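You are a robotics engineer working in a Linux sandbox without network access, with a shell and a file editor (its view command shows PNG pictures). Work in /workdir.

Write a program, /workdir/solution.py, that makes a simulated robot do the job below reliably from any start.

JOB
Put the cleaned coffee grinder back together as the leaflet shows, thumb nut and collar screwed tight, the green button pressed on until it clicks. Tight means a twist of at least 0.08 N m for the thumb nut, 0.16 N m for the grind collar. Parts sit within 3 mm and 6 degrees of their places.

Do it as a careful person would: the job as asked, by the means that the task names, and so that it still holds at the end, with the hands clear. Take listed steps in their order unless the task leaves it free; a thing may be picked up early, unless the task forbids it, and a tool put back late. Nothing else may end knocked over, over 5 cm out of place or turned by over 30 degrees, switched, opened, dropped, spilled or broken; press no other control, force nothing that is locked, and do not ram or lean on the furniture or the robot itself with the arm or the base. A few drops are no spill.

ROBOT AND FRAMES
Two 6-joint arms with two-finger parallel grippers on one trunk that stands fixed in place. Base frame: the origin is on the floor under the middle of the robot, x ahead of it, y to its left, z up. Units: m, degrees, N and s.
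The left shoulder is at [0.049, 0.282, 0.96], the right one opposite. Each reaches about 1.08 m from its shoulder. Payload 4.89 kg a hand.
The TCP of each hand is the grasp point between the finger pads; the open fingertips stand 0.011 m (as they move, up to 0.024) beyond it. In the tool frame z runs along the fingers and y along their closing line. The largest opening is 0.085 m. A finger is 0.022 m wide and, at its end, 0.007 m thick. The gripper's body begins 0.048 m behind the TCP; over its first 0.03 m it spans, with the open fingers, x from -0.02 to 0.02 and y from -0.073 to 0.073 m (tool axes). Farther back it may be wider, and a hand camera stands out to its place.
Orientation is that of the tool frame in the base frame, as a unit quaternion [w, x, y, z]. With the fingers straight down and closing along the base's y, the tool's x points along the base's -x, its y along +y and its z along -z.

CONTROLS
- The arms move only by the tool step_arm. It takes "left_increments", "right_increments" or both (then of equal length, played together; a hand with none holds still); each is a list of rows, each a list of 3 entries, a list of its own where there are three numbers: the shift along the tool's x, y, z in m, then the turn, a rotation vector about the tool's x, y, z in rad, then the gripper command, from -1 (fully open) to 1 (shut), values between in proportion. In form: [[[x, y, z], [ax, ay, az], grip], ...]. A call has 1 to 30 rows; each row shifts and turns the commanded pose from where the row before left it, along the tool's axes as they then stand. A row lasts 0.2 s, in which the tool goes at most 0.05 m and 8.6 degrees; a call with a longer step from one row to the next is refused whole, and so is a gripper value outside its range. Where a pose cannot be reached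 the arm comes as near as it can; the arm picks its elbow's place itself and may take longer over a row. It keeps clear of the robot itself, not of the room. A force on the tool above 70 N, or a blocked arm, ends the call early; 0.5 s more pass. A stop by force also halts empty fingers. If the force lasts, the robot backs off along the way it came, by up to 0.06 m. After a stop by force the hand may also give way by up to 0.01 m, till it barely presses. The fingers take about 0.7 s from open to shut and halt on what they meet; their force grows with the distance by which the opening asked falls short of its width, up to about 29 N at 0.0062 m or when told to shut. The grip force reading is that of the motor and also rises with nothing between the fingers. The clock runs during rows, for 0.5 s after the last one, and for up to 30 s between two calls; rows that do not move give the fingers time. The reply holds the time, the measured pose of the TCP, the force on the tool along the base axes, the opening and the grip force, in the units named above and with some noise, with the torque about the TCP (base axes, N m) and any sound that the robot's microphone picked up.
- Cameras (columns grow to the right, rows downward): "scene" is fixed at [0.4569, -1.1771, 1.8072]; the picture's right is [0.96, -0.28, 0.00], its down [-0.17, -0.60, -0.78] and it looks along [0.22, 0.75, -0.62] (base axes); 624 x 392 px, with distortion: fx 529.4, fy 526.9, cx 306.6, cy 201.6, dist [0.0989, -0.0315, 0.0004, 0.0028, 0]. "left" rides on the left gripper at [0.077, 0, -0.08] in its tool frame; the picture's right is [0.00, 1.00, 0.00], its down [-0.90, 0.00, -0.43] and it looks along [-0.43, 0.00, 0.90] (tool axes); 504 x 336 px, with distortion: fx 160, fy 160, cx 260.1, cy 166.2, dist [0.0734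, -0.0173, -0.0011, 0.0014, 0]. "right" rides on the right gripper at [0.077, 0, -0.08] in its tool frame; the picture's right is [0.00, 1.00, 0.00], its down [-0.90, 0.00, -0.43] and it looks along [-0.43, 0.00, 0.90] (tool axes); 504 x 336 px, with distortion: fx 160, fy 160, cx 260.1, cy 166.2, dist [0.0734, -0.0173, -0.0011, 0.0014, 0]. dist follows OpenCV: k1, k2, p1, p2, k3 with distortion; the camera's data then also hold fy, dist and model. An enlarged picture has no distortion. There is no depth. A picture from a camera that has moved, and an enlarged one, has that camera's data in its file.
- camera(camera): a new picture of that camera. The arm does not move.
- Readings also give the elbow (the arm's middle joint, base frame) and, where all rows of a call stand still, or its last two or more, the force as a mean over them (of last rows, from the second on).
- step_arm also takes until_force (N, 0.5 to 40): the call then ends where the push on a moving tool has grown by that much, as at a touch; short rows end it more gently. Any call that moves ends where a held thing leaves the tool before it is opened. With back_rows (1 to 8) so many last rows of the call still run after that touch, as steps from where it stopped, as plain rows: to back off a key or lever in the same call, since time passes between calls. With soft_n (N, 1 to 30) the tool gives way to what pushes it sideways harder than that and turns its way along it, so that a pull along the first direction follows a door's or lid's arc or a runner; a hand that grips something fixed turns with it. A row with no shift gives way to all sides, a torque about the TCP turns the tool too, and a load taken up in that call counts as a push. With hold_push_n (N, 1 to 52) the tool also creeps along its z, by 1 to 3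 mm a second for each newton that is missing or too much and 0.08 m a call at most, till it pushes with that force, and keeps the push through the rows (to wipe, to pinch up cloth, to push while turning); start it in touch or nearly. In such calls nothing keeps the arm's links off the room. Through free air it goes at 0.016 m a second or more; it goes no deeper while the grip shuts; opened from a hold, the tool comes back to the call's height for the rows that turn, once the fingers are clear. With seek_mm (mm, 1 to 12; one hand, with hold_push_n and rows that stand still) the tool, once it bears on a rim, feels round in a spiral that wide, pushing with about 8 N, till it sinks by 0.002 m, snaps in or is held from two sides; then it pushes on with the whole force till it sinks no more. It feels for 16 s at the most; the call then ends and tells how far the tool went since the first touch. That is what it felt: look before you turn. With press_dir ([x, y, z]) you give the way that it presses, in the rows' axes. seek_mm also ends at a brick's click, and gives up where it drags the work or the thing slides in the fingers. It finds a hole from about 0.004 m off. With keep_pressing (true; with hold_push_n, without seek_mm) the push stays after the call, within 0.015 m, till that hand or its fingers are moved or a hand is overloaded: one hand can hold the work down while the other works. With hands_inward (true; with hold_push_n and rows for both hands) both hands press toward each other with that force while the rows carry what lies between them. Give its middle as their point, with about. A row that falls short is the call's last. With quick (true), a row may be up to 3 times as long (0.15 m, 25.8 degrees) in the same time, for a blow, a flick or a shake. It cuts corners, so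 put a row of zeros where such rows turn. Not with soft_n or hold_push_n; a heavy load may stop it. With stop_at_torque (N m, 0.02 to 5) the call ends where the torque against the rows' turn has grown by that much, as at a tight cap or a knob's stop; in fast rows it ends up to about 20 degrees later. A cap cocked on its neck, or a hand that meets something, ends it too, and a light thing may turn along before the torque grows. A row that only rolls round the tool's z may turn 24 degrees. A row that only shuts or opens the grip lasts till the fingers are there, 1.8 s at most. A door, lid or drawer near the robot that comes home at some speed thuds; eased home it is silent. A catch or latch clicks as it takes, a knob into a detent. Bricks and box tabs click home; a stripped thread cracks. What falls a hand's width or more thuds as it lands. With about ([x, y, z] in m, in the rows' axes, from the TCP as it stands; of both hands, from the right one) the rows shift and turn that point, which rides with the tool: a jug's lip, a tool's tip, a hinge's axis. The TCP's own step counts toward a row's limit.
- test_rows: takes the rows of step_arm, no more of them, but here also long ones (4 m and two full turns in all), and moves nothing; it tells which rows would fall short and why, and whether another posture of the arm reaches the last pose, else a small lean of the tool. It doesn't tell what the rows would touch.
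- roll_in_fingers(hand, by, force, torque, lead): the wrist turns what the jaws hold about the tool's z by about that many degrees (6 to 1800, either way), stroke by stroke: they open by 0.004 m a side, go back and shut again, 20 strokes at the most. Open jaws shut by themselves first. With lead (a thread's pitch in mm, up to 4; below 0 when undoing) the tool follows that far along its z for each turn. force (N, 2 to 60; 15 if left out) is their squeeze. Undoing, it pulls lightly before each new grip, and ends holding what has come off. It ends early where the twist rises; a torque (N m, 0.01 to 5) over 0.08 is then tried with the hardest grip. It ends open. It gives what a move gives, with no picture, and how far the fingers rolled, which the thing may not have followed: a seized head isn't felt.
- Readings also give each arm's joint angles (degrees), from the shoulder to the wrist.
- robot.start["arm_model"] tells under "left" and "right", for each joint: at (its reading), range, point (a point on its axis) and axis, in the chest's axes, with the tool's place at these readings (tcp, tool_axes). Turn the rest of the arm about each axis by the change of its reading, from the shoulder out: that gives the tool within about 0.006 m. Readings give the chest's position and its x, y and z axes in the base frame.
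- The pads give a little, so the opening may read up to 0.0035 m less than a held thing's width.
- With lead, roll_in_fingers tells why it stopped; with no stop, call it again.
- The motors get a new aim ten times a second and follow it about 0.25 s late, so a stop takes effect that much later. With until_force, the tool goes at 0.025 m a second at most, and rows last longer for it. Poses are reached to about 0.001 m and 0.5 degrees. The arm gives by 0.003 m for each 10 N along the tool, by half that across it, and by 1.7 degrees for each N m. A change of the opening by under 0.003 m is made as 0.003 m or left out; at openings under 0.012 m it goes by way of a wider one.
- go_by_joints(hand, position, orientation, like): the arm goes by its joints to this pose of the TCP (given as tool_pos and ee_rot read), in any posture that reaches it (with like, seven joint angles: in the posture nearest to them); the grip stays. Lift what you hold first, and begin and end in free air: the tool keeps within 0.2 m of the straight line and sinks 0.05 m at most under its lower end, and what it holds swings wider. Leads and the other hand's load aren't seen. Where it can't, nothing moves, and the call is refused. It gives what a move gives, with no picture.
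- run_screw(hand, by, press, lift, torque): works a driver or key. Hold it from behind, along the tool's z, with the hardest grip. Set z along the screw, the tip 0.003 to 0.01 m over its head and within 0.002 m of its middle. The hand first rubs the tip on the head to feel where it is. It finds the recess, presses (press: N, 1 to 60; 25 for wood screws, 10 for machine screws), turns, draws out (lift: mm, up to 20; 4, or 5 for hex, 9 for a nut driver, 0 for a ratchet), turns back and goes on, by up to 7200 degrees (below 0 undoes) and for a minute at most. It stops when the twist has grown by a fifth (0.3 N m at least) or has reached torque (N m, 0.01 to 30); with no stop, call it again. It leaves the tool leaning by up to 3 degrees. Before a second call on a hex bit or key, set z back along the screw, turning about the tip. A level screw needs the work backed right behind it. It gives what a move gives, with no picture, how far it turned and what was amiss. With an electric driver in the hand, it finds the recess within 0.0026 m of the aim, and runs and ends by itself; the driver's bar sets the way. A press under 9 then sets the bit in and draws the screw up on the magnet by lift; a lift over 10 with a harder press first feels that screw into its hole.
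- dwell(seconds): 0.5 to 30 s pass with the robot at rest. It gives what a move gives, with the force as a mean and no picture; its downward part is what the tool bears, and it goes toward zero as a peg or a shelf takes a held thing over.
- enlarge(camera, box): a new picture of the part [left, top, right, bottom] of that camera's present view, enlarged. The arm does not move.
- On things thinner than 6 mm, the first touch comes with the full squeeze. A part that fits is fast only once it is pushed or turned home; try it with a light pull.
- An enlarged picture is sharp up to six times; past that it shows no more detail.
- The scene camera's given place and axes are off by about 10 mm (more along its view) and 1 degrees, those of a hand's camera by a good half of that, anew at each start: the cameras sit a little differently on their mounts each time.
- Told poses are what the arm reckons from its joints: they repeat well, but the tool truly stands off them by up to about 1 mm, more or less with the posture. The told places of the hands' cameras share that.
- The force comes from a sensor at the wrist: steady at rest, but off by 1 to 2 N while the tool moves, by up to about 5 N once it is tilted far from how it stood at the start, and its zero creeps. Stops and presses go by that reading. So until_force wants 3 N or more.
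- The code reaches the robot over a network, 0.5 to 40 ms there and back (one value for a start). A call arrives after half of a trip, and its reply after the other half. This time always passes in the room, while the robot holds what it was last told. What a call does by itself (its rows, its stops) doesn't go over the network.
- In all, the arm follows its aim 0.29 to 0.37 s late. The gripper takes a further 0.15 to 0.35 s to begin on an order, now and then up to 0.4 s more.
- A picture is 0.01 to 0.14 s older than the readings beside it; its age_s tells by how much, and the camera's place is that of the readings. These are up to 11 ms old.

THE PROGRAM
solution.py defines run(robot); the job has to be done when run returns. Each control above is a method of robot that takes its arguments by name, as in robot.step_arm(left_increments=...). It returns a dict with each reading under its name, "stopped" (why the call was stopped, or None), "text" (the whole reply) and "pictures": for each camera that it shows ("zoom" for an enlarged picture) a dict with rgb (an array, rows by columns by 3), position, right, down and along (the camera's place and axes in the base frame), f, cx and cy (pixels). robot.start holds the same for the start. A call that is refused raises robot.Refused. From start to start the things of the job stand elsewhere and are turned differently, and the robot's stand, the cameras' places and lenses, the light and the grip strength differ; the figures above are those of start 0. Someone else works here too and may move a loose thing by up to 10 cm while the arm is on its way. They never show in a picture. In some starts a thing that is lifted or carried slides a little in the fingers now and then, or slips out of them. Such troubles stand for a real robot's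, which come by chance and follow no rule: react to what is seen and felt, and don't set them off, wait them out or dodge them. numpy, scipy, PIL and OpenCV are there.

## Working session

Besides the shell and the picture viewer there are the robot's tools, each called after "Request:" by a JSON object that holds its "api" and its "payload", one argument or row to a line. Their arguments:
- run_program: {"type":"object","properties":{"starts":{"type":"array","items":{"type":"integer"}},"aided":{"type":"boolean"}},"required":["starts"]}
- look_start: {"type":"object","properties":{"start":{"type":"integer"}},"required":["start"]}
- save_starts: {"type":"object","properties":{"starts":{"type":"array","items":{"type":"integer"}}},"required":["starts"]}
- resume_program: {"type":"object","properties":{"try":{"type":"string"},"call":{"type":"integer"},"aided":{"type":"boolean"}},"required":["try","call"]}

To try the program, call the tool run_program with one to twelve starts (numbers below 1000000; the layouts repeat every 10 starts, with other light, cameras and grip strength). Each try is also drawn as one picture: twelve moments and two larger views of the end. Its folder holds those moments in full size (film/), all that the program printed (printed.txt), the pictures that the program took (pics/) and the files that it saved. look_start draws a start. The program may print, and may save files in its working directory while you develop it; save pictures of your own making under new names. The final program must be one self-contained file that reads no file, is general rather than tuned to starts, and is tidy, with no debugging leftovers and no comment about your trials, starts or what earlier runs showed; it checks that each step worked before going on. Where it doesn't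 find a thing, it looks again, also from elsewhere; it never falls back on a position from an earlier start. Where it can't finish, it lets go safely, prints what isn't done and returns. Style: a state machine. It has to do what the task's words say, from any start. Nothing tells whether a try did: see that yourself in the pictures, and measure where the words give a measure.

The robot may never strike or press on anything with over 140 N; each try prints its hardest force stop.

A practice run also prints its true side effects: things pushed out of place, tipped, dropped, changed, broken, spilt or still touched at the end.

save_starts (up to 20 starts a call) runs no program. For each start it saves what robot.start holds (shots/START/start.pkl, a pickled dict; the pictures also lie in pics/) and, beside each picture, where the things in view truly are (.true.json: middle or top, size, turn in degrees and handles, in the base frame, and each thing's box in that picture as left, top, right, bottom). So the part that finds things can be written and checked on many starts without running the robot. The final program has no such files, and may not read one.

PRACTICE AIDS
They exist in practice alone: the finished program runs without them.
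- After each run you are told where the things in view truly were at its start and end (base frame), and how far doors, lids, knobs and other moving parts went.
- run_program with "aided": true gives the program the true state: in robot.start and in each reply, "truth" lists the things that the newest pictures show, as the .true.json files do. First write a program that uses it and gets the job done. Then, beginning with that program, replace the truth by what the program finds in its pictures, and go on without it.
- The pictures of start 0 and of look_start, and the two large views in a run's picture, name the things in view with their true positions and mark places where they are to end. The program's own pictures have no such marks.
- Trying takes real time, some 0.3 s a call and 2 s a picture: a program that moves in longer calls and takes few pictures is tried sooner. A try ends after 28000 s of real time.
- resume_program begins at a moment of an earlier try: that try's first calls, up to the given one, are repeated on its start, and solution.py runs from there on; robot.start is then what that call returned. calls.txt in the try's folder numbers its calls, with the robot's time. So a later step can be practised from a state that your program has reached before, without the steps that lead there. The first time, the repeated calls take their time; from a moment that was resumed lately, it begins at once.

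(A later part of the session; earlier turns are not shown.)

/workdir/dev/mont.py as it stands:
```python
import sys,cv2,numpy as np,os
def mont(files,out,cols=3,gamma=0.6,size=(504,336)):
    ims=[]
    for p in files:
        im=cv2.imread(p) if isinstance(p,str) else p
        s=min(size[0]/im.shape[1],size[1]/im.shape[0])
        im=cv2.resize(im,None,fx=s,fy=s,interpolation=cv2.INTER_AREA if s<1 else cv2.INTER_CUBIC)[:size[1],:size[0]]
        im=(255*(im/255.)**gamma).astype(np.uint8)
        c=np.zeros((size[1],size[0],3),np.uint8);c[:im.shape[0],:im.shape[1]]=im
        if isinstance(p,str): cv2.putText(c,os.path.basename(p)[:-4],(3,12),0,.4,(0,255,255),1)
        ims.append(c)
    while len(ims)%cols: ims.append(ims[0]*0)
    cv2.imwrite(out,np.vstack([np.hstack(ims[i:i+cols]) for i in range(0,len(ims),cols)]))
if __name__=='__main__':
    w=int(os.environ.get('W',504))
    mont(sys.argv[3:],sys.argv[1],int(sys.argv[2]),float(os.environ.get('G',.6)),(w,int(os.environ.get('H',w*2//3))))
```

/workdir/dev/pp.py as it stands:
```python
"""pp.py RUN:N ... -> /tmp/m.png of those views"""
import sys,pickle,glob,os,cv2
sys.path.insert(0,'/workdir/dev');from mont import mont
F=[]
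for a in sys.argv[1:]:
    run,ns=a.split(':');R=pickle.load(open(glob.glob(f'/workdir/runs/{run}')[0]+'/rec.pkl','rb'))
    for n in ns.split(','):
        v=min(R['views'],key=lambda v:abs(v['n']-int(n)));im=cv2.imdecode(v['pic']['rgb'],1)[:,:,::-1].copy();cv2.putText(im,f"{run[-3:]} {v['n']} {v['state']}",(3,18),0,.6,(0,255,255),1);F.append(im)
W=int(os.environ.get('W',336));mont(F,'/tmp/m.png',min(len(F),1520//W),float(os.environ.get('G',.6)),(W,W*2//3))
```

```bash
cd /workdir && grep -v "lies\| seen " runs/045_start92/log.txt | cut -c1-220 | head -60; cat src/40_plan.py
```

```text
[99] recover [99] survey grinder scores [np.float64(0.39), np.float64(0.38), np.float64(0.37), np.float64(0.34)] 0.46 [ 0. -3.  0.]
grinder [859.7  -52.52 823.52] 175.30008313808003
missing ['paddle wheel']
missing ['paddle wheel']
missing ['paddle wheel']
missing ['paddle wheel']
[222] check  grinder [ 0.24  0.71 -1.3 ] -0.27 0.67
 sits [-0.47  0.37  0.13] 0.0 0.24 False
 grinder [-0.61  0.77 -1.33] 0.03 0.71
 sits [0.9  1.34 2.15] 0.0 0.2 False
 perched [-8.78 -8.87 21.18] 96.47478076407307 0.6394370293167102
    truth xy [-8.38 -9.25] z [143. 198.] tilt 97 yaw 31 body [0.82, -0.048] -95.0
[233] next_part [233] plan ==== paddle wheel right [-136.4    11.52    1.61] 41 -108.0 9.97 (array([ 0.66, -0.33,  0.84]), 96)
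[237] plan ==== paddle wheel right [-136.02   21.51    1.7 ] 41 -118.0 7.09 (array([ 0.67, -0.33,  0.84]), 96)
[240] plan ==== paddle wheel right [-136.82   11.52    1.61] 41 -108.0 9.91 (array([ 0.66, -0.33,  0.84]), 96)
[243] plan ==== paddle wheel right [-136.46   21.51    1.7 ] 41 -118.0 7.1 (array([ 0.67, -0.33,  0.84]), 96)
[246] plan ==== paddle wheel right [-137.4    11.52    1.61] 41 -108.0 9.91 (array([ 0.66, -0.33,  0.84]), 96)
[249] plan ==== paddle wheel right [-136.65   21.51    1.7 ] 41 -118.0 7.1 (array([ 0.67, -0.33,  0.84]), 96)
[252] plan ==== paddle wheel right [-137.7    11.52    1.61] 41 -108.0 9.9 (array([ 0.66, -0.33,  0.84]), 96)
[255] plan ==== paddle wheel right [-137.68   21.51    1.7 ] 41 -118.0 7.1 (array([ 0.67, -0.33,  0.84]), 96)
[258] plan ==== paddle wheel right [-138.23   11.52    1.61] 41 -108.0 9.88 (array([ 0.66, -0.33,  0.84]), 96)
[261] plan ==== paddle wheel right [-138.56   21.51    1.7 ] 41 -118.0 7.1 (array([ 0.67, -0.33,  0.84]), 96)
[264] plan ==== paddle wheel right [-137.72   11.52    1.61] 41 -108.0 9.89 (array([ 0.66, -0.33,  0.84]), 96)
[267] plan ==== paddle wheel right [-137.79   21.51    1.7 ] 41 -118.0 7.1 (array([ 0.67, -0.33,  0.84]), 96)
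[270] plan ==== paddle wheel right [-138.18   11.52    1.61] 41 -108.0 9.87 (array([ 0.66, -0.33,  0.84]), 96)
[273] give_up [273] finish Not done: still to be fitted are paddle wheel, cone burr, thumb nut, ring burr, gasket, grind collar, bean hopper, finger guard, hopper lid.


# ---------------------------------------------------------------- planning

MOST_LEAN, MOST_TURN = 70, 108
RELAY_COST, SLIDE_COST, BLIND_COST, HOPELESS = 4.0, 5.0, 3.0, 20.0
SLIDE_HOVER, TOUCH_HOVER, CUP_SLIDE = 0.05, 0.03, 30
CROSSING_HEIGHT, OPEN_HEIGHT, BERTH = 0.096, 1.19, 0.013
BOWS = np.vstack([0 * UP] + [out * radial(np.arange(0, 360, 45)) for out in (0.025, 0.06, 0.12)])


def hand_spheres(opening):
    """Spheres (x, y, z, radius) in the tool frame: those of the fingertips and those of the rest."""
    half, tip = opening / MM / 2, fingertip_reach(opening) / MM
    tips = [(x, half + 3.5, tip - z, 3.5) for x in (-8, 0, 8) for z in (3.2, 12, 23, 34)]
    tips += [(0, half + 7, tip - z, 6.5) for z in (13, 24)]
    links = np.vstack([np.linspace((7, half + 8, tip - 38, 7), (7, half + 26, tip - 51, 7), 3),
                       np.linspace((5, half + 26, tip - 51, 8), (5, 55 + half / 6, -64 - half / 1.85, 9), 4)[1:],
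                       np.linspace((14, half + 7, tip - 44, 6), (14, 13, -77, 6), 4)])
    rest = np.vstack([links, links * (-1, 1, 1, 1), (0, 20, -70, 21), (0, 12, -100, 31), (-44, 8, -88, 15), (-44, 8, -104, 15)])
    middle = [(82, 0, -91, 21), (58, 0, -108, 14)] + [(0, 0, -z, 41) for z in (122, 160, 200)]
    mirror = np.array([1, -1, 1, 1])
    return np.vstack([tips, tips * mirror]) * MM, np.vstack([rest, rest * mirror, middle]) * MM


def stack(frames):
    return np.array([frame.p for frame in frames]), np.array([frame.R for frame in frames])


def tool_angles(frame):
    return Rotation.from_matrix(frame.R @ tool_axes(0, 0)).as_euler("ZYX", True)


def angle_change(a, b, about=0.0):
    """The change of the tool's angles between two frames, with the turn about the vertical nearest to `about`."""
    return wrap(tool_angles(b) - tool_angles(a) - (about, 0, 0)) + (about, 0, 0)


def blend(a, b, rows, change):
    shares = np.arange(1, rows + 1) / rows
    turns = Rotation.from_euler("ZYX", tool_angles(a) + np.outer(shares, change), True).as_matrix() @ tool_axes(0, 0)
    return [Frame(a.p + (b.p - a.p) * share, R) for share, R in zip(shares, turns)]


@dataclass
class Load:
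    """A part in the fingers, with its frame in the tool frame."""
    part: Part
    frame: Frame
    squash: float = 0  # the share of its width by which it is squeezed

    def solid(self, tool):
        return self.part.solid(tool @ self.frame)

    def edges(self, eye):
        rows, across = self.part.edges(eye), self.frame.R[1]
        rows[:, POINT] -= np.outer(rows[:, POINT] @ across * self.squash, across)
        return rows

    def spheres(self):
        rings = [np.c_[radial(np.arange(0, 360, 30)) * (r1 - 2) + UP * z, np.full(12, 2)]
                 for _, r1, z0, z1 in self.part.tubes for z in (z0 + 2, z1 - 2)]
        spheres = np.vstack(rings) * MM
        return np.c_[self.frame.out(spheres[:, :3]), spheres[:, 3]]


def grasps(part, grips=()):
    """The ways to hold a part from above: each a grip, and the tool frame in the frame of the part."""
    for grip, lean in itertools.product(grips or part.grips, LEANS):
        axes, tip = tool_axes(0, lean), fingertip_reach(grip.width * MM)
        lead = np.clip(0.4 * lean, -6, 6) * (not grip.offset) if grip.width else 8.5 * np.sign(lean)
        contact, corner = axes @ (lead * MM, 0, tip), axes @ (np.sign(lean) * 11 * MM, 0, tip)
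        slant = 0.01 * np.tan(np.radians(lean)) * bool(grip.offset)
        grasp = Frame(np.array([slant - contact[0], grip.offset * MM, grip.height * MM - corner[2]]), axes)
        if not grip.width or keeps_off(part, grip, grasp):
            yield replace(grip, lean=lean, cost=grip.cost + ((lean + 3) / 25) ** 2), grasp


def keeps_off(part, grip, grasp):
    """Whether only the fingertips touch the part."""
    spheres = hand_spheres(grip.width * MM)[1]
    return (part.solid(grasp.inverse()).distance(spheres[:, :3]) > spheres[:, 3]).all()


def fallen_grasps(part, before, after):
    """The ways to hold a part that is to go from one tilt to another: across its waist, or by its two ends."""
    (width, height), pads = part.waist, grid(span(6, 1), [0], np.arange(3, 14))
    leans = np.arange(max(before, after) - MOST_LEAN + 2, min(before, after) + MOST_LEAN, 5 if before - after > 95 else 10).round()
    for lean in np.r_[leans, -leans]:
        axes, ups = tool_axes(0, lean), turn("y", -np.sign(lean) * np.array([before, after])) @ UP
        corners = height * UP + (pads[:, None] + [(-8, 0, -3), (8, 0, -3)]) @ axes.T
        taken, put = (corners @ ups.T).min(1).T - 3 + [[part.lift(before) / MM], [part.lift(after) / MM]]
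        costs = (13 - pads[:, 2] + np.abs(pads[:, 0]) / 2 - np.minimum(put, 0)) / 8 + HOPELESS * (taken < 0.5)
        best = costs.argmin()
        grip = Grip(width, taken[best], squash=part.grips[0].squash, cost=costs[best], lean=lean, drop=max(-put[best], 0))
        grasp = Frame(height * MM * UP + axes @ (pads[best] * MM - fingertip_reach(width * MM) * UP), axes)
        if keeps_off(part, grip, grasp):
            yield grip, grasp
    if abs(before - 90) < 5 and abs(after - 90) < 5 and part.height < FULL_OPENING:
        beyond = min(part.radius - 1.5 * MM, 0.03 - part.radius) - fingertip_reach(part.height)
        grasp = Frame(np.array([0, -beyond, part.height / 2]), turn("x", 90))
        yield Grip(part.height / MM, 1.5, cost=2), Frame(R=turn("z", 90)) @ grasp


def spins(frame, angles):
    return [frame @ Frame(R=R) for R in turn("z", angles)]


@dataclass
class Station:
    """Where a part is taken or put: its frame there and its shifts on the way in, the last one first."""
    frame: Frame
    track: list
    taking: bool = False
    keyed: bool = False


@dataclass
class Room:
    """Where things stand, as far as it is known."""
    grinder: Frame = None
    leaflet: Frame = None
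    wall: Frame = None
    loose: dict = field(default_factory=dict)
    fitted: tuple = ()
    misses: Counter = field(default_factory=Counter)  # how often each grip has failed

    @property
    def counter(self):
        return self.grinder.p[2]

    @property
    def missing(self):
        return [part for part in LEAFLET_ORDER if part not in self.fitted and part not in self.loose]

    def seat(self, part):
        return self.grinder @ Frame(np.array(part.seat) * MM)

    def seat_station(self, part, grip):
        clear = max(part.entry + 12, part.height / MM - grip.height + 12)
        track = [(0, 0, grip.release), (0, 0, (grip.release + clear) / 2), (0, 0, clear)]
        if part is CUP:
            track += [(CUP_SLIDE, 0, 0), (CUP_SLIDE, 0, 18)]
        return Station(self.seat(part), np.array(track) @ self.grinder.R.T * MM, keyed=part is RING)

    def at_step(self, part):
        """The room as it will be when it is this part's turn."""
        before = LEAFLET_ORDER[:LEAFLET_ORDER.index(part)]
        return replace(self.without(before), fitted=before)

    def solids(self, without=None):
        solids = [Solid(self.grinder, GRINDER_BOXES, () if without is CHAMBER else GRINDER_TUBES)]
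        solids += [part.solid(self.seat(part)) for part in self.fitted if part is not without]
        solids += [Solid(frame, tubes=part.tubes, margin=4 * MM) for part, frame in self.loose.items() if part is not without]
        if self.leaflet:
            solids.append(leaflet_solid(self.leaflet))
        return solids

    def edges(self, eye):
        """The edges in sight of the grinder and of the part that bears the next one, in the grinder's frame."""
        seats = {part: Frame(np.array(part.seat) * MM) for part in self.fitted}
        groups = {None: np.vstack([rim_edges(), housing_edges(eye), plate_edges(eye, BUTTON not in seats)])}
        for part in [part for part in self.fitted if part.bears][-1:]:
            groups[part] = part.edges(seats[part].into(eye))
            groups[part][:, POINT] += seats[part].p
        return np.vstack([rows[~hidden(rows[:, POINT], eye, [p.solid(seats[p]) for p in seats if p is not owner])]
                          for owner, rows in groups.items()])

    def clearance(self, points, solids):
        gap = points[..., 2] - self.counter
        if self.wall:
            gap = np.minimum(gap, -self.wall.into(points)[..., 0] - 5 * MM)
        for solid in solids:
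            near = np.linalg.norm(points - solid.frame.p, axis=-1) < solid.size + 0.1
            gap[near] = np.minimum(gap[near], solid.distance(points[near]))
        return gap

    def inset(self, points):
        """How far points lie behind the counter's front edge."""
        return self.wall.into(points)[..., 0] + COUNTER_DEPTH

    def places(self, middle, depth, width, step=2 * MM):
        """A grid on the counter round the grinder that spans so far to either side of a point."""
        places = grid(middle[0] + span(depth, step), middle[1] + span(width, step), [self.counter])
        places = places[np.abs(self.inset(places) - COUNTER_DEPTH / 2) < COUNTER_DEPTH / 2 - 5 * MM]
        return places[Solid(self.grinder, GRINDER_BOXES[:1]).distance(places + 7 * MM * UP) > 4 * MM]

    def free_spots(self, part):
        """Bare places on the counter, well apart, the roomy ones between the arms first."""
        spots, chosen = grid(np.arange(0.6, 0.92, 0.02), self.grinder.p[1] + span(0.5, 0.02), [self.counter]), []
        flat = np.min([solid.distance(spots) for solid in self.solids(part)], 0) - part.extent
        merit = np.minimum(flat, 0.07) - 0.1 * np.abs(spots[:, 1]) - 0.1 * spots[:, 0]
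        bare = (flat > 0.025) & (self.inset(spots) > 0.07)
        for spot in spots[bare][np.argsort(-merit[bare])]:
            if all(np.linalg.norm(spot - other) > 0.07 for other in chosen):
                chosen.append(spot)
        return chosen

    def without(self, parts):
        return replace(self, loose={part: frame for part, frame in self.loose.items() if part not in parts})

    def can_slide_grinder(self, goal):
        rim = grid(np.linspace(-60, 140, 11), span(70, 17.5), [14]) * MM
        points = np.vstack([frame.out(rim) for frame in slide(self.grinder, goal, 6)])
        others = [solid.distance(points).min() for solid in self.solids()[1 + len(self.fitted):]]
        return (min(others, default=1) > 0.012 and self.wall.into(points)[:, 0].max() < -0.02
                and self.inset(goal.out(rim)).min() > 0.02)


def slide(a, b, steps):
    return [Frame(a.p + (b.p - a.p) * share, turn("z", wrap(b.yaw - a.yaw) * share) @ a.R)
            for share in np.arange(1, steps + 1) / steps]


def loose_station(part, grip, frame, taking):
    clear = (part.height - grip.height * MM if frame.upright or grip.offset else 1.3 * part.radius) + 0.025
    heights = [0 if taking else (3 + grip.drop) * MM, clear / 2, clear]
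    return Station(frame, np.outer(heights, frame.R[:, 2] if grip.offset else UP), taking)


class Planner:
    """Judges tool poses for one arm and finds ways between them."""

    def __init__(self, arm, room, without=None):
        self.kinematics, self.room, self.solids = arm.kinematics, room, room.solids(without)

    def costs(self, p, R, opening, load=None, berth=0.0):
        """A cost for each tool pose: 0 with room and reach to spare, infinite where it cannot be taken."""
        spare, _, roll, (centre, knuckle, forearm_end, elbow) = self.kinematics.solve(p, R)
        lean = np.degrees(np.arccos(np.clip(-R[:, 2, 2], -1, 1)))
        cost = 3 * ramp(spare, 0.04, 0.008) ** 2 + ramp(np.abs(roll), 160, 173) + 2 * ramp(lean, 40, MOST_LEAN) ** 2
        cost[(spare < 0.008) | (np.abs(roll) > 173) | (lean > MOST_LEAN)] = np.inf
        alive = np.isfinite(cost)
        if not alive.any():
            return cost
        tips, rest = hand_spheres(opening)
        groups = [(tips, -0.001, 0.0), (rest, 0.002, 0.014)] + ([(load.spheres(), 0.005, 0.015)] if load else [])
        groups = [(p[alive, None] + spheres[:, :3] @ R[alive].swapaxes(1, 2), spheres[:, 3], least, ample)
                  for spheres, least, ample in groups]
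        arm = np.stack([centre, knuckle, *np.linspace(forearm_end, elbow, 6)], 1)[alive]
        for points, radii, least, ample in groups + [(arm, 0.06, 0.005, 0.03)]:
            gap = (self.room.clearance(points, self.solids) - radii).min(1)
            cost[alive] += np.where(gap < least + np.resize(berth, len(p))[alive], np.inf, 2 * ramp(gap, ample, least) ** 2)
        return cost

    def station_costs(self, station, grip, grasp):
        """For each spin of the part, the worst cost of the tool's poses along the station's track."""
        p, R = stack([frame @ grasp for frame in spins(station.frame, SPINS)])
        slant = np.abs(R[:, 2, 1]) * station.frame.lying
        worst = np.where(slant > slant.min() + 0.06, np.inf, 0)
        for shift in station.track:
            alive = np.isfinite(worst)
            if alive.any():
                cost = self.costs(p[alive] + shift, R[alive], grip.wide if station.taking else grip.slack)
                worst[alive] = np.maximum(worst[alive], cost)
        if station.taking and np.isfinite(worst.min()):
            sight = np.linspace(station.frame.p + 6 * MM * UP, p + station.track[-1] + R @ CAMERA_MOUNT.p, 24)
            worst += BLIND_COST * (self.room.clearance(sight, self.solids).min(0) < 4 * MM)
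        return worst

    def vantage(self, hover, opening, load):
        """A pose near the hovering one from which the camera sees the seat of the held part."""
        shifts = np.unique([radial(angle) * out + UP * rise for angle in range(0, 360, 45)
                            for out in (0, 0.02, 0.04, 0.07, 0.1) for rise in (0, 0.02, 0.05)], axis=0)
        poses = [hover.shifted(shift) for shift in shifts]
        points = self.room.seat(load.part).out(radial(np.arange(0, 360, 20)) * load.part.radius)
        covered = [hidden(points, pose.out(CAMERA_MOUNT.p), [hand_solid(pose, opening), load.solid(pose)]).mean()
                   for pose in poses]
        costs = self.costs(*stack(poses), opening, load) + 20 * np.linalg.norm(shifts, axis=1) + 6 * np.array(covered)
        return poses[costs.argmin()] if np.isfinite(costs.min()) else hover

    def lookout(self, part, frame, views):
        """A cost and a pose for a slanting look at a part: at one of its ends if it lies, and not as in the views."""
        middle, options = part.middle(frame), grid(*[span(0.18, 0.06)] * 2, (0.08, 0.14, 0.22), range(0, 360, 45), (0, 20))
        p, R = middle + options[:, :3], tool_axes(*options[:, 3:].T)
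        local = ((middle + radial(np.arange(0, 360, 90)) * part.extent)[None] - p[:, None]) @ R
        framed = (unit(CAMERA_MOUNT.into(local))[..., 2] > 0.78).all(1)
        framed[framed] = ~hidden(local[framed], CAMERA_MOUNT.p, [hand_solid(Frame(), FULL_OPENING)]).any(1)
        p, R = p[framed], R[framed]
        rays = p + R @ CAMERA_MOUNT.p - middle
        sight = middle + np.linspace(0.1, 1, 24)[:, None, None] * rays
        costs = (self.costs(p, R, FULL_OPENING, berth=BERTH) + 15 * np.linalg.norm(rays, axis=1)
                 + 12 * np.abs(unit(rays)[:, 2] - 0.75) - 4 * np.abs(unit(rays) @ (frame.R[:, 2] * LEVEL))
                 + 3 * BLIND_COST * ramp(self.room.clearance(sight, self.solids).min(0), part.radius, 0)
                 + sum(4 * ramp(unit(rays) @ unit(view.camera.p - middle), 0.5, 1) for view in views))
        return costs.min(), Frame(p[costs.argmin()], R[costs.argmin()])

    def yaw_change(self, a, b):
        """The turn about the vertical from one pose to another that the wrist's roll allows."""
        _, pan, roll, _ = self.kinematics.solve(*stack([a, b]))
        return np.diff(pan + roll)[0]

    def leg(self, a, b, bow, per_row=1):
        """Frames from one pose to another, so many to a row, on a way whose middle is shifted by the bow."""
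        change = angle_change(a, b, self.yaw_change(a, b))
        length = np.linalg.norm(b.p - a.p) + np.linalg.norm(bow)
        count = per_row * int(max(length / TRAVEL_STEP, np.linalg.norm(change) / TURN_STEP, 3 * bow.any()) + 1)
        return [frame.shifted(4 * i * (count - i) / count ** 2 * bow) for i, frame in enumerate(blend(a, b, count, change), 1)]

    def way_out(self, start, opening, load):
        """The nearest pose over or behind the start that counts as free."""
        back = unit((self.kinematics.base - start.p) * LEVEL)
        steps = sorted(itertools.product(np.arange(0, 0.09, 0.005), (0, 0.005, 0.015, 0.03)), key=lambda s: s[0] + 3 * s[1])
        poses = [start.shifted(rise * UP + draw * back) for rise, draw in steps]
        return poses[np.isfinite(self.costs(*stack(poses), opening, load)).argmax()]

    def retreat(self, start, opening, load):
        """Poses half a row apart that lead up and then back into the open, as far as the way is free."""
        back, slopes = unit((self.kinematics.base - start.p) * LEVEL), np.linspace(0, np.pi / 2, 7)
        steps = (np.outer(np.cos(slopes), UP) + np.outer(np.sin(slopes), back)) * TRAVEL_STEP / 2
        poses = [start]
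        while poses[-1].p[2] < OPEN_HEIGHT or (self.kinematics.base - poses[-1].p) @ back > 0.45:
            options = [poses[-1].shifted(step) for step in steps]
            costs = np.minimum(self.costs(*stack(options), opening, load, BERTH), self.costs(*stack(options), opening, load) + 3)
            costs += slopes * (0.3 if poses[-1].p[2] < OPEN_HEIGHT else -0.3)
            if not np.isfinite(costs.min()):
                break
            poses.append(options[costs.argmin()])
        return poses

    def floor(self, opening, load):
        """The TCP's height from which the hand and its load pass over all loose parts."""
        return self.room.counter + CROSSING_HEIGHT + (np.hypot(*load.frame.p[::2]) if load else fingertip_reach(opening))

    def route(self, start, goal, opening, load):
        """The shortest free way, or None. It crosses over the tops of the loose parts if it can."""
        def length(pair):
            a, b = ups[pair[0]].p, downs[pair[1]].p
            low = max(self.floor(opening, load) - min(a[2], b[2]), 0) * (np.linalg.norm((a - b)[:2]) > 0.05)
            return sum(pair) * TRAVEL_STEP / 2 + np.linalg.norm(a - b) + 5 * low

        limit = min(self.costs(*stack([start, goal]), opening, load).max() + 1.5, 9)
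        ups, downs = (self.retreat(end, opening, load) for end in (start, goal))
        pairs = sorted(itertools.product(range(0, len(ups), 2), range(0, len(downs), 2)), key=length)
        for bow, (up, down) in itertools.product(BOWS, pairs):
            across = self.leg(ups[up], downs[down], bow)
            p, R = stack(self.leg(ups[up], downs[down], bow, 3))
            berth = np.minimum(np.linalg.norm([p - start.p, p - goal.p], axis=2).min(0) / 3, BERTH)
            if self.costs(p, R, opening, load, berth).max() <= limit:
                return ups[2:up + 1:2] + across + downs[:down:2][::-1]
        return None


@dataclass
class Move:
    """Which arm takes a part, how it holds it, and the spot where it sets it down if not on its seat."""
    cost: float = np.inf
    arm: "Arm" = None
    part: Part = None
    grip: Grip = None
    grasp: Frame = None
    spot: Frame = None


def cheapest(*moves):
    return min([Move(), *moves], key=lambda move: move.cost)


def direct_move(room, arms, part, source, spot=None):
    best = Move()
    ways = grasps(part) if source.upright or not part.waist else fallen_grasps(part, source.tilt, spot.tilt)
    for (grip, grasp), arm in itertools.product(ways, arms):
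        if grip.cost >= min(best.cost, HOPELESS):
            continue
        planner = Planner(arm, room, part)
        take = planner.station_costs(loose_station(part, grip, source, True), grip, grasp)
        if grip.cost + take.min() < best.cost:
            target = loose_station(part, grip, spot, False) if spot else room.seat_station(part, grip)
            swing = np.abs(wrap(source.yaw + SPINS[:, None] - target.frame.yaw - SPINS)) / 600
            if target.keyed:
                swing[(SPINS[:, None] - SPINS) % 180 != 0] = np.inf
            cost = take + (planner.station_costs(target, grip, grasp) + swing).min(1) + grip.cost + room.misses[grip]
            best = cheapest(best, Move(cost.min(), arm, part, grip, Frame(R=turn("z", SPINS[cost.argmin()])) @ grasp, spot))
    return best


def relay(room, arms, part, best, stages):
    """The move, or else the first of two that go by way of a spot to a goal, if they are much easier."""
    for spot, goal in stages:
        later = RELAY_COST + direct_move(room, arms, part, spot, goal).cost if best.cost > RELAY_COST else np.inf
        if later < best.cost - 0.5:
            first = direct_move(room, arms, part, room.loose[part], spot)
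            best = cheapest(best, replace(first, cost=first.cost + later))
    return best


def plan_move(room, arms, part):
    """The next move towards the part's seat. One that has fallen over is first turned so far that it ends standing."""
    source, places = room.loose[part], room.free_spots(part)[:6]
    if source.upright:
        return relay(room, arms, part, direct_move(room, arms, part, source), [(Frame(place), None) for place in places])
    best, short = Move(), max(source.tilt - MOST_TURN, 0)
    layings = list(itertools.product(places[:4], range(0, 360, 45)))
    if np.tan(np.radians(short)) < 2 * part.radius / part.height:
        spots = [part.resting(place, short, yaw) for place, yaw in layings] if short else map(Frame, places)
        best = cheapest(*[direct_move(room, arms, part, source, spot) for spot in spots])
    tilt = source.tilt if source.lying else part.rests[0]
    return relay(room, arms, part, best, [(part.resting(place, tilt, yaw), part.resting(place, max(tilt - MOST_TURN, 0), yaw))
                                          for place, yaw in layings])


def plan_clearing(room, arms, part):
    """A move that takes a neighbour out of the way of a part that no hand can get at."""
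    def gap(place):
        return np.linalg.norm(place - room.loose[part].p)

    near = sorted((other for other, frame in room.loose.items() if other is not part and frame.upright),
                  key=lambda other: gap(room.loose[other].p) - other.radius - other.height / 2)
    for count, other in enumerate(near[:3], 1):
        if plan_move(room.without(near[:count]), arms, part).arm:
            places = [place for place in room.free_spots(other) if gap(place) > 0.2]
            return cheapest(*[direct_move(room, arms, other, room.loose[other], Frame(place)) for place in places[:6]])
    return Move()


def hardship(room, arms, part, taking):
    """The cost of the easiest way to take a part, or to seat it."""
    best, room = HOPELESS, room.at_step(part)
    for (grip, grasp), arm in itertools.product(grasps(part), arms):
        if grip.cost < best - 0.2:
            station = loose_station(part, grip, room.loose[part], True) if taking else room.seat_station(part, grip)
            best = min(best, grip.cost + Planner(arm, room, part).station_costs(station, grip, grasp).min())
    return best


def plan_press(room, arms, part):
    """An arm, rather the first, and its tool frame with the shut fingertips on top of the part."""
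    best, station = (np.inf, None, None), Station(room.seat(part).shifted(part.height * UP), np.outer([0, TOUCH_HOVER], UP))
    for (grip, grasp), arm in itertools.product(grasps(part, [FINGERTIPS]), arms):
        cost = Planner(arm, room, part).station_costs(station, grip, grasp) + grip.cost + 0.5 * arms.index(arm)
        if cost.min() < best[0]:
            best = cost.min(), arm, spins(station.frame, SPINS)[cost.argmin()] @ grasp
    return best[1:]


def plan_slide(room, arms):
    """A move of the grinder by its chamber that is worth its while, where the hands have too little room."""
    steps = [(part, True) for part in room.loose]
    steps += [(part, False) for part in (BUTTON, CUP, GUARD, LID) if part not in room.fitted]
    costs = {step: hardship(room, arms, *step) for step in steps}
    steps.sort(key=lambda step: -costs[step])
    best = Move(sum(costs.values()) - SLIDE_COST)
    if costs[steps[0]] < SLIDE_COST:
        return best
    middle, shifts = room.grinder.out((0.02, 0, 0)), radial(np.arange(0, 360, 45))
    for angle, shift in itertools.product((0, -22, 22, -45, 45), np.vstack([0 * UP, 0.035 * shifts, 0.07 * shifts])):
        goal = room.grinder.swung(middle, angle).shifted(shift)
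        cost = (angle / 25) ** 2 + (np.linalg.norm(shift) / 0.04) ** 2 if room.can_slide_grinder(goal) else np.inf
        for step in steps:
            if cost < best.cost:
                cost += hardship(replace(room, grinder=goal), arms, *step)
        for (grip, grasp), arm, spin in itertools.product(grasps(CHAMBER), arms, (-90, 90)):
            if cost + grip.cost / 2 < best.cost:
                grasp = Frame(R=turn("z", spin)) @ grasp
                worst = max(Planner(arm, replace(room, grinder=frame), CHAMBER).costs(
                    *stack([frame @ grasp, (frame @ grasp).shifted(SLIDE_HOVER * UP)]), grip.wide).max()
                    for frame in (room.grinder, goal))
                best = cheapest(best, Move(cost + (grip.cost + worst) / 2, arm, CHAMBER, grip, grasp, goal))
    return best


def plan_stroke(room, arms, part):
    """An arm, rather the first, and its tool frames, a row apart, for a long clockwise stroke round a screwed part."""
    best, station = (np.inf, None, None), Station(room.seat(part).shifted(1.5 * MM * UP), np.outer([0, 0.035], UP))
    for (grip, grasp), arm in itertools.product(grasps(part), arms):
        costs = Planner(arm, room, part).station_costs(station, grip, grasp)
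        for rows in (24, 18, 14, 10, 6):
            windows = (np.arange(len(SPINS))[:, None] - np.arange(rows + 1)) % len(SPINS)
            cost = costs[windows].max(1) + grip.cost + 30 / rows + 0.5 * arms.index(arm)
            if cost.min() < best[0]:
                best = cost.min(), arm, [frame @ grasp for frame in spins(station.frame, SPINS[windows[cost.argmin()]])]
    return best[1:]
```

```bash
cd /workdir && sed -n '/^\[233\]/,$p' runs/045_start92/log.txt | cut -c1-220 | head -14; python3 dev/pp.py 045_start92:237,240,243,246 && echo ok
```

```text
[233] next_part [233] plan ==== paddle wheel right [-136.4    11.52    1.61] 41 -108.0 9.97 (array([ 0.66, -0.33,  0.84]), 96)
[233] approach  seen paddle wheel [5.76 6.23] 0.51
[237] plan ==== paddle wheel right [-136.02   21.51    1.7 ] 41 -118.0 7.09 (array([ 0.67, -0.33,  0.84]), 96)
[237] approach  seen paddle wheel [-6.26 -6.24] 0.54
[240] plan ==== paddle wheel right [-136.82   11.52    1.61] 41 -108.0 9.91 (array([ 0.66, -0.33,  0.84]), 96)
[240] approach  seen paddle wheel [4.85 4.08] 0.5
[243] plan ==== paddle wheel right [-136.46   21.51    1.7 ] 41 -118.0 7.1 (array([ 0.67, -0.33,  0.84]), 96)
[243] approach  seen paddle wheel [-4.74 -4.18] 0.46
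[246] plan ==== paddle wheel right [-137.4    11.52    1.61] 41 -108.0 9.91 (array([ 0.66, -0.33,  0.84]), 96)
[246] approach  seen paddle wheel [6.25 5.62] 0.5
[249] plan ==== paddle wheel right [-136.65   21.51    1.7 ] 41 -118.0 7.1 (array([ 0.67, -0.33,  0.84]), 96)
[249] approach  seen paddle wheel [-6.37 -5.61] 0.38
[252] plan ==== paddle wheel right [-137.7    11.52    1.61] 41 -108.0 9.9 (array([ 0.66, -0.33,  0.84]), 96)
[252] approach  seen paddle wheel [5.07 3.96] 0.43
ok
```

View /tmp/m.png

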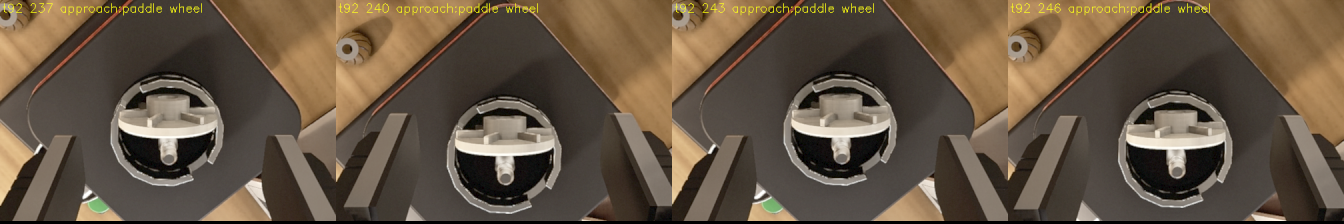

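```bash
cd /workdir && cat dev/lib.py | head -90; cat dev/rec.py
```

```text
import glob,sys,os,pickle,time
exec(''.join(open(f).read() for f in sorted(glob.glob('/workdir/src/*.py'))))
sys.path.insert(0,'/workdir/dev')
from mont import mont
np.set_printoptions(precision=2,suppress=True,linewidth=190)
NOM=Frame(np.array([.077,0,-.08]),Rotation.from_matrix(np.array([[0,1,0],[-.9028,0,-.43],[-.43,0,.9028]]).T).as_matrix())
NAMES={'button':'start button','cup':'grounds cup','paddle':'paddle wheel','cone':'cone burr','nut':'thumb nut','ring':'ring burr','gasket':'gasket','collar':'grind collar','hopper':'bean hopper','guard':'finger guard','lid':'hopper lid'}
def draw(v,P,s=2,g=.6,col=(0,255,0)):
    a=(255*(np.clip(v.image[:,:,::-1],0,255)/255.)**g).astype(np.uint8);a=cv2.resize(a,None,fx=s,fy=s,interpolation=cv2.INTER_CUBIC)
    for u in v.project(P) if len(P) else []: cv2.circle(a,tuple(np.round((np.clip(u,-99,9999)+.5)*s-.5).astype(int).tolist()),1,col,-1)
    return a
def survey(s,tags=('tile',)):
    D,T,S=pickle.load(open(f'/workdir/keep/s{s}.pkl','rb'));M=pickle.load(open('/workdir/keep/mounts.pkl','rb'));V=[]
    for d in D:
        h=d[1]
        if d[0] in tags:
            tool=Frame(np.array(d[3][h+'_tool_pos']),told_camera(d[2]).R@NOM.R.T)
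            v=View(d[2],tool@Frame(*M[s,h]),[hand_solid(tool,.085)]);v.hand=h;v.tag=d[0];V.append(v)
    tr={k:Frame(np.r_[T[n]['centre'][:2],.822],turn('z',T[n]['yaw'])) for k,n in NAMES.items()}
    b=T['grinder body'];R=turn('z',b['yaw']-90);tr['body']=Frame(np.r_[b['centre'][:2],.822]-.04*R[:,0],R)
    b=T['leaflet'];tr['leaflet']=Frame(np.r_[b['centre'][:2],.822],turn('z',b['yaw']-90))
    return V,tr,S
def true_room(s):
    V,tr,S=survey(s,());room=Room(tr['body']);f=f'/workdir/keep/room{s}.pkl'
    if not os.path.exists(f):
        V=survey(s,('full',))[0];L=find_leaflet(V,room.grinder);pickle.dump((L.p,L.R),open(f,'wb'))
    room.leaflet=Frame(*pickle.load(open(f,'rb')));room.wall=Frame(*pickle.load(open(f'/workdir/keep/wall{s}.pkl','rb')))
    room.loose={p:Frame(tr[k].p,tr[k].R@turn('z',90)) for k,p in zip(NAMES,LEAFLET_ORDER)}
    return room,S
exec(open('/workdir/dev/rec.py').read().split("_RESUME = None")[0].split("class _Rec")[0]+"\ndef _load"+open('/workdir/dev/rec.py').read().split("_RESUME = None")[0].split("def _load")[1])
class Obj: pass
def rec(run):
    return pickle.load(open(glob.glob(f'/workdir/runs/{run}*')[0]+'/rec.pkl','rb'))
def fake_job(R,data):
    rb=Obj();rb.start=R['start'];job=Obj();job.robot=rb;job.arms=[Arm(rb,'left'),Arm(rb,'right')];vars(job).update(_load(data,job));return job
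def true_frames(T):
    tr={n:Frame(np.r_[t['centre'][:2],t['foot_top_z'][0]],turn('z',t['yaw'])) for n,t in T.items() if 'foot_top_z' in t}
    if 'start button' in tr: tr['green button']=tr['start button']
    b=T['grinder body'];R=turn('z',b['yaw']-90);tr['body']=Frame(np.r_[b['centre'][:2],.822]-.04*R[:,0],R);return tr
def rview(R,n):
    d=[v for v in R['views'] if v['n']==n][0];cam=Frame(*d['cam']);tool=cam@Frame(*d['mount']).inverse()
    v=View(dict(d['pic'],rgb=cv2.imdecode(d['pic']['rgb'],1)),cam,[hand_solid(tool,d['opening'])]);v.tool=tool;v.job=fake_job(R,d['job']);v.d=d
    v.truth=true_frames(d['truth']) if d['truth'] else None;return v
def overlay(v,edges,frame,s=1,g=.45):
    return draw(v,v.outline(edges,frame)[0],s,g)
def roommap(room,z=(.008,.03,.1),px=.0025,half=.65):
    X=np.arange(1.15,.5,-px);Y=room.grinder.p[1]+np.arange(half,-half,-px);im=np.full((len(X),len(Y),3),255,np.uint8)
    for k,h in enumerate(z):
        P=grid(X,Y,[room.counter+h]);im[(room.clearance(P,room.solids())<0).reshape(len(X),-1)]=200-70*k
    im[(room.inset(P)<0).reshape(len(X),-1)]=(200,200,255);return im
def saved(run,state,key,k=0):
    R=rec(run);S=[s for s in R['saves'] if s[0]==state and (str(key) in s[1] or key==s[4])][k];job=fake_job(R,S[2])
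    for arm,a in zip(job.arms,S[3]): vars(arm).update(_load(a,job))
    return job
def tool_of(r,h): return Frame(np.array(r[h+'_tool_pos']),Rotation.from_quat(np.roll(r[h+'_ee_rot'],-1)).as_matrix())
def trace(run,a,b,name,h):
    for e in rec(run)['log']:
        r=e['reply']
        if a<=e['n']<=b and h+'_tool_pos' in r:
            t=[t for t in r.get('truth') or [] if t['name']==name];T=tool_of(r,h)
            print(e['n'],e['state'][:8],T.p/MM,tool_angles(T).round(),r[h+'_grip_width'],r[h+'_grasp_force'],r[h+'_wrist_force'],*((T.into(t[0]['centre'])/MM,t[0]['tilt'],t[0]['foot_top_z']) if t else ()))
def views_of(pat,state,last=True):
    """yield (run, view) for the last view of each visit of a state"""
    import re
    for d in sorted(glob.glob(f'/workdir/runs/{pat}')):
        R=pickle.load(open(d+'/rec.pkl','rb'));V=R['views']
        for a,b in zip(V,V[1:]+[None]):
            if re.search(state,a['state']) and not (last and b and b['n']==a['n']+1 and b['state']==a['state']):
                v=rview(R,a['n']);v.tag=f"{d.split('start')[-1]}:{a['n']}";yield v
def label(im,t):
    cv2.putText(im,t,(3,18),0,.6,(0,255,255),1);return im
def show(F,W=300): mont(F,'/tmp/m.png',min(len(F),1520//W),1,(W,W*2//3))
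def matched(v,edges,frame,g=.4):
    P,N,C=v.outline(edges,frame);U=v.project(P);o,f=v.find_edges(U,N,C,3);a=draw(v,[],1,g)
    for u,ok in zip(U,f&(abs(o)<1.3)): cv2.circle(a,tuple(np.round(u).astype(int).tolist()),1,(0,255,0) if ok else (0,0,255),-1)
    return a


# ================= dev recorder (not in the final program)
import pickle as _pk, base64 as _b64, zlib as _zl, traceback as _tb, dataclasses as _dc, enum as _en, time as _tm
np.set_printoptions(precision=2, suppress=True, linewidth=170)
_NAMES = {'green button': 'start button'}
class _Rec:
    def __init__(s, robot):
        s._r = robot; s.start = robot.start; s.Refused = robot.Refused; s.n = 0; s.log = []; s.truth = {}; s.state = ''; s.t = 0
        for t in robot.start.get('truth', []): s.truth[t['name']] = t
    def __getattr__(s, name):
        f = getattr(s._r, name)
        def call(**k):
            o = f(**k); s.n += 1; s.t = o.get('time_s', s.t)
            for t in o.get('truth') or []: s.truth[t['name']] = t
            e = {a: b for a, b in o.items() if a != 'pictures'}
            for p in (o.get('pictures') or {}).values(): s.pic = e['pic'] = dict(p, rgb=cv2.imencode('.png', p['rgb'])[1])
            s.log.append(dict(n=s.n, call=name, args=k, reply=e, state=s.state))
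            if o['stopped']: print(f'   [{s.n}] stop:', o['stopped'].split(';')[0].replace('the force on the tool changed by as much as was asked','touch').replace('stopped in ','')[:200])
            for l in o['text'].split('\n'):
                if name not in ('enlarge', 'camera') and l and not l.startswith(('left', 'right', 'time_s', 'chest', 'stopped in', 'stops so far')): print(f'   [{s.n}] >>', l[:300])
            return o
        return call
def _dump(o):
    if isinstance(o, Part): return ('#P', o.name)
    if isinstance(o, Arm): return ('#A', o.side)
    if isinstance(o, _Rec): return ('#R',)
    if isinstance(o, _en.Enum): return ('#E', o.name)
    if type(o).__name__ in globals() and hasattr(o, '__dict__') and not isinstance(o, dict): return ('#O', type(o).__name__, _dump(vars(o)))
    if isinstance(o, dict): return ('#D', type(o), [(_dump(a), _dump(b)) for a, b in o.items()])
    if isinstance(o, (list, set, tuple)): return ('#L', type(o), [_dump(a) for a in o])
    return o
def _load(o, job):
    if isinstance(o, tuple) and o and isinstance(o[0], str) and o[0][:1] == '#':
        if o[0] == '#P': return [p for p in LEAFLET_ORDER if p.name == o[1]][0]
        if o[0] == '#A': return job.arms[o[1] == 'right']
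        if o[0] == '#R': return job.robot
        if o[0] == '#E': return State[o[1]]
        if o[0] == '#D': return o[1]({_load(a, job): _load(b, job) for a, b in o[2]})
        if o[0] == '#L': return o[1](_load(a, job) for a in o[2])
        x = Room() if o[1] == 'Room' else object.__new__(globals()[o[1]]); vars(x).update(_load(o[2], job)); return x
    return o
_RESUME = None
_STOP = None
_HOOK = None
def true_thing(job): return job.robot.truth.get(_NAMES.get(job.part.name, job.part.name), {})
def truth_of(job, part):
    t = job.robot.truth.get(_NAMES.get(part.name, part.name)); b = job.robot.truth.get('grinder body')
    if not t or not b: return ''
    R = turn('z', b['yaw'] - 90); G = Frame(np.r_[b['centre'][:2], .822] - .04 * R[:, 0], R)
    return f"truth xy {G.into(t['centre'])[:2] / MM} z {(np.array(t['foot_top_z']) - .822) / MM} tilt {t['tilt']} yaw {wrap(t['yaw'] - b['yaw']):.0f} body {b['centre'][:2]} {b['yaw']}"
def run(robot):
    global print
    import builtins, functools; logf = open('log.txt', 'w'); print = functools.partial(builtins.print, file=logf, flush=True)
    rec = _Rec(robot); saves = []; views = []
    state = None
    if _RESUME:
        start, state, data, arms, rec.n = _pk.loads(_zl.decompress(_b64.b64decode(_RESUME)))
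        rec.start = start
    job = Assembly(rec)
    if _RESUME:
        vars(job).update(_load(data, job))
        for arm, a in zip(job.arms, arms): vars(arm).update(_load(a, job))
    look, lih = Arm.look, Arm.look_in_hand
    def looking(arm, *a, f=look, **k):
        v = f(arm, *a, **k); cam = v.camera if f is look else arm.pose @ arm.mount
        views.append(dict(n=rec.n, pic=rec.pic, state=rec.state, side=arm.side, cam=(cam.p, cam.R), hand=f is lih, mount=(arm.mount.p, arm.mount.R), opening=arm.opening,
                          truth=dict(rec.truth), job=_dump({a: b for a, b in vars(job).items() if not callable(b)})))
        return v
    Arm.look = looking; Arm.look_in_hand = lambda arm, *a: looking(arm, *a, f=lih)
    init = View.__init__
    def wrapped(name, f):
        def g():
            part = job.part.name if job.part else ''
            rec.state = f'{name}:{part}'
            saves.append((name, part, _dump({a: b for a, b in vars(job).items() if not callable(b)}),
                          [_dump({a: b for a, b in vars(arm).items() if a != 'lens' and b is not rec.start}) for arm in job.arms], rec.n))
            if _STOP and _STOP(name, part): return None
            print(f'[{rec.n}] {name}', end=' ')
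            out = f()
            if name in ('check',): print('   ', truth_of(job, job.part))
            return out
        return g
    names = [s.name.lower() for s in State] if 'State' in globals() else 'survey plan approach grasp carry align seat release'.split()
    for name in names:
        if hasattr(job, name): setattr(job, name, wrapped(name, getattr(job, name)))
    try:
        if _HOOK: _HOOK(job)
        elif state: job.run(State[state.upper()] if 'State' in globals() else state)
        else: job.run()
    except Exception as e: _tb.print_exc(file=logf); builtins.print('EXC', rec.state, repr(e))
    finally:
        Arm.look = look; Arm.look_in_hand = lih
        start = {k: v for k, v in rec.start.items() if k != 'truth'}
        start['pictures'] = {k: dict(v, rgb=np.zeros_like(v['rgb'])) for k, v in start['pictures'].items()}
        _pk.dump(dict(start=start, saves=saves, log=rec.log, views=views), open('rec.pkl', 'wb'))
        builtins.print('last', rec.state, 'calls', rec.n, 'time', rec.t, 'cpu', round(_tm.process_time()))
```

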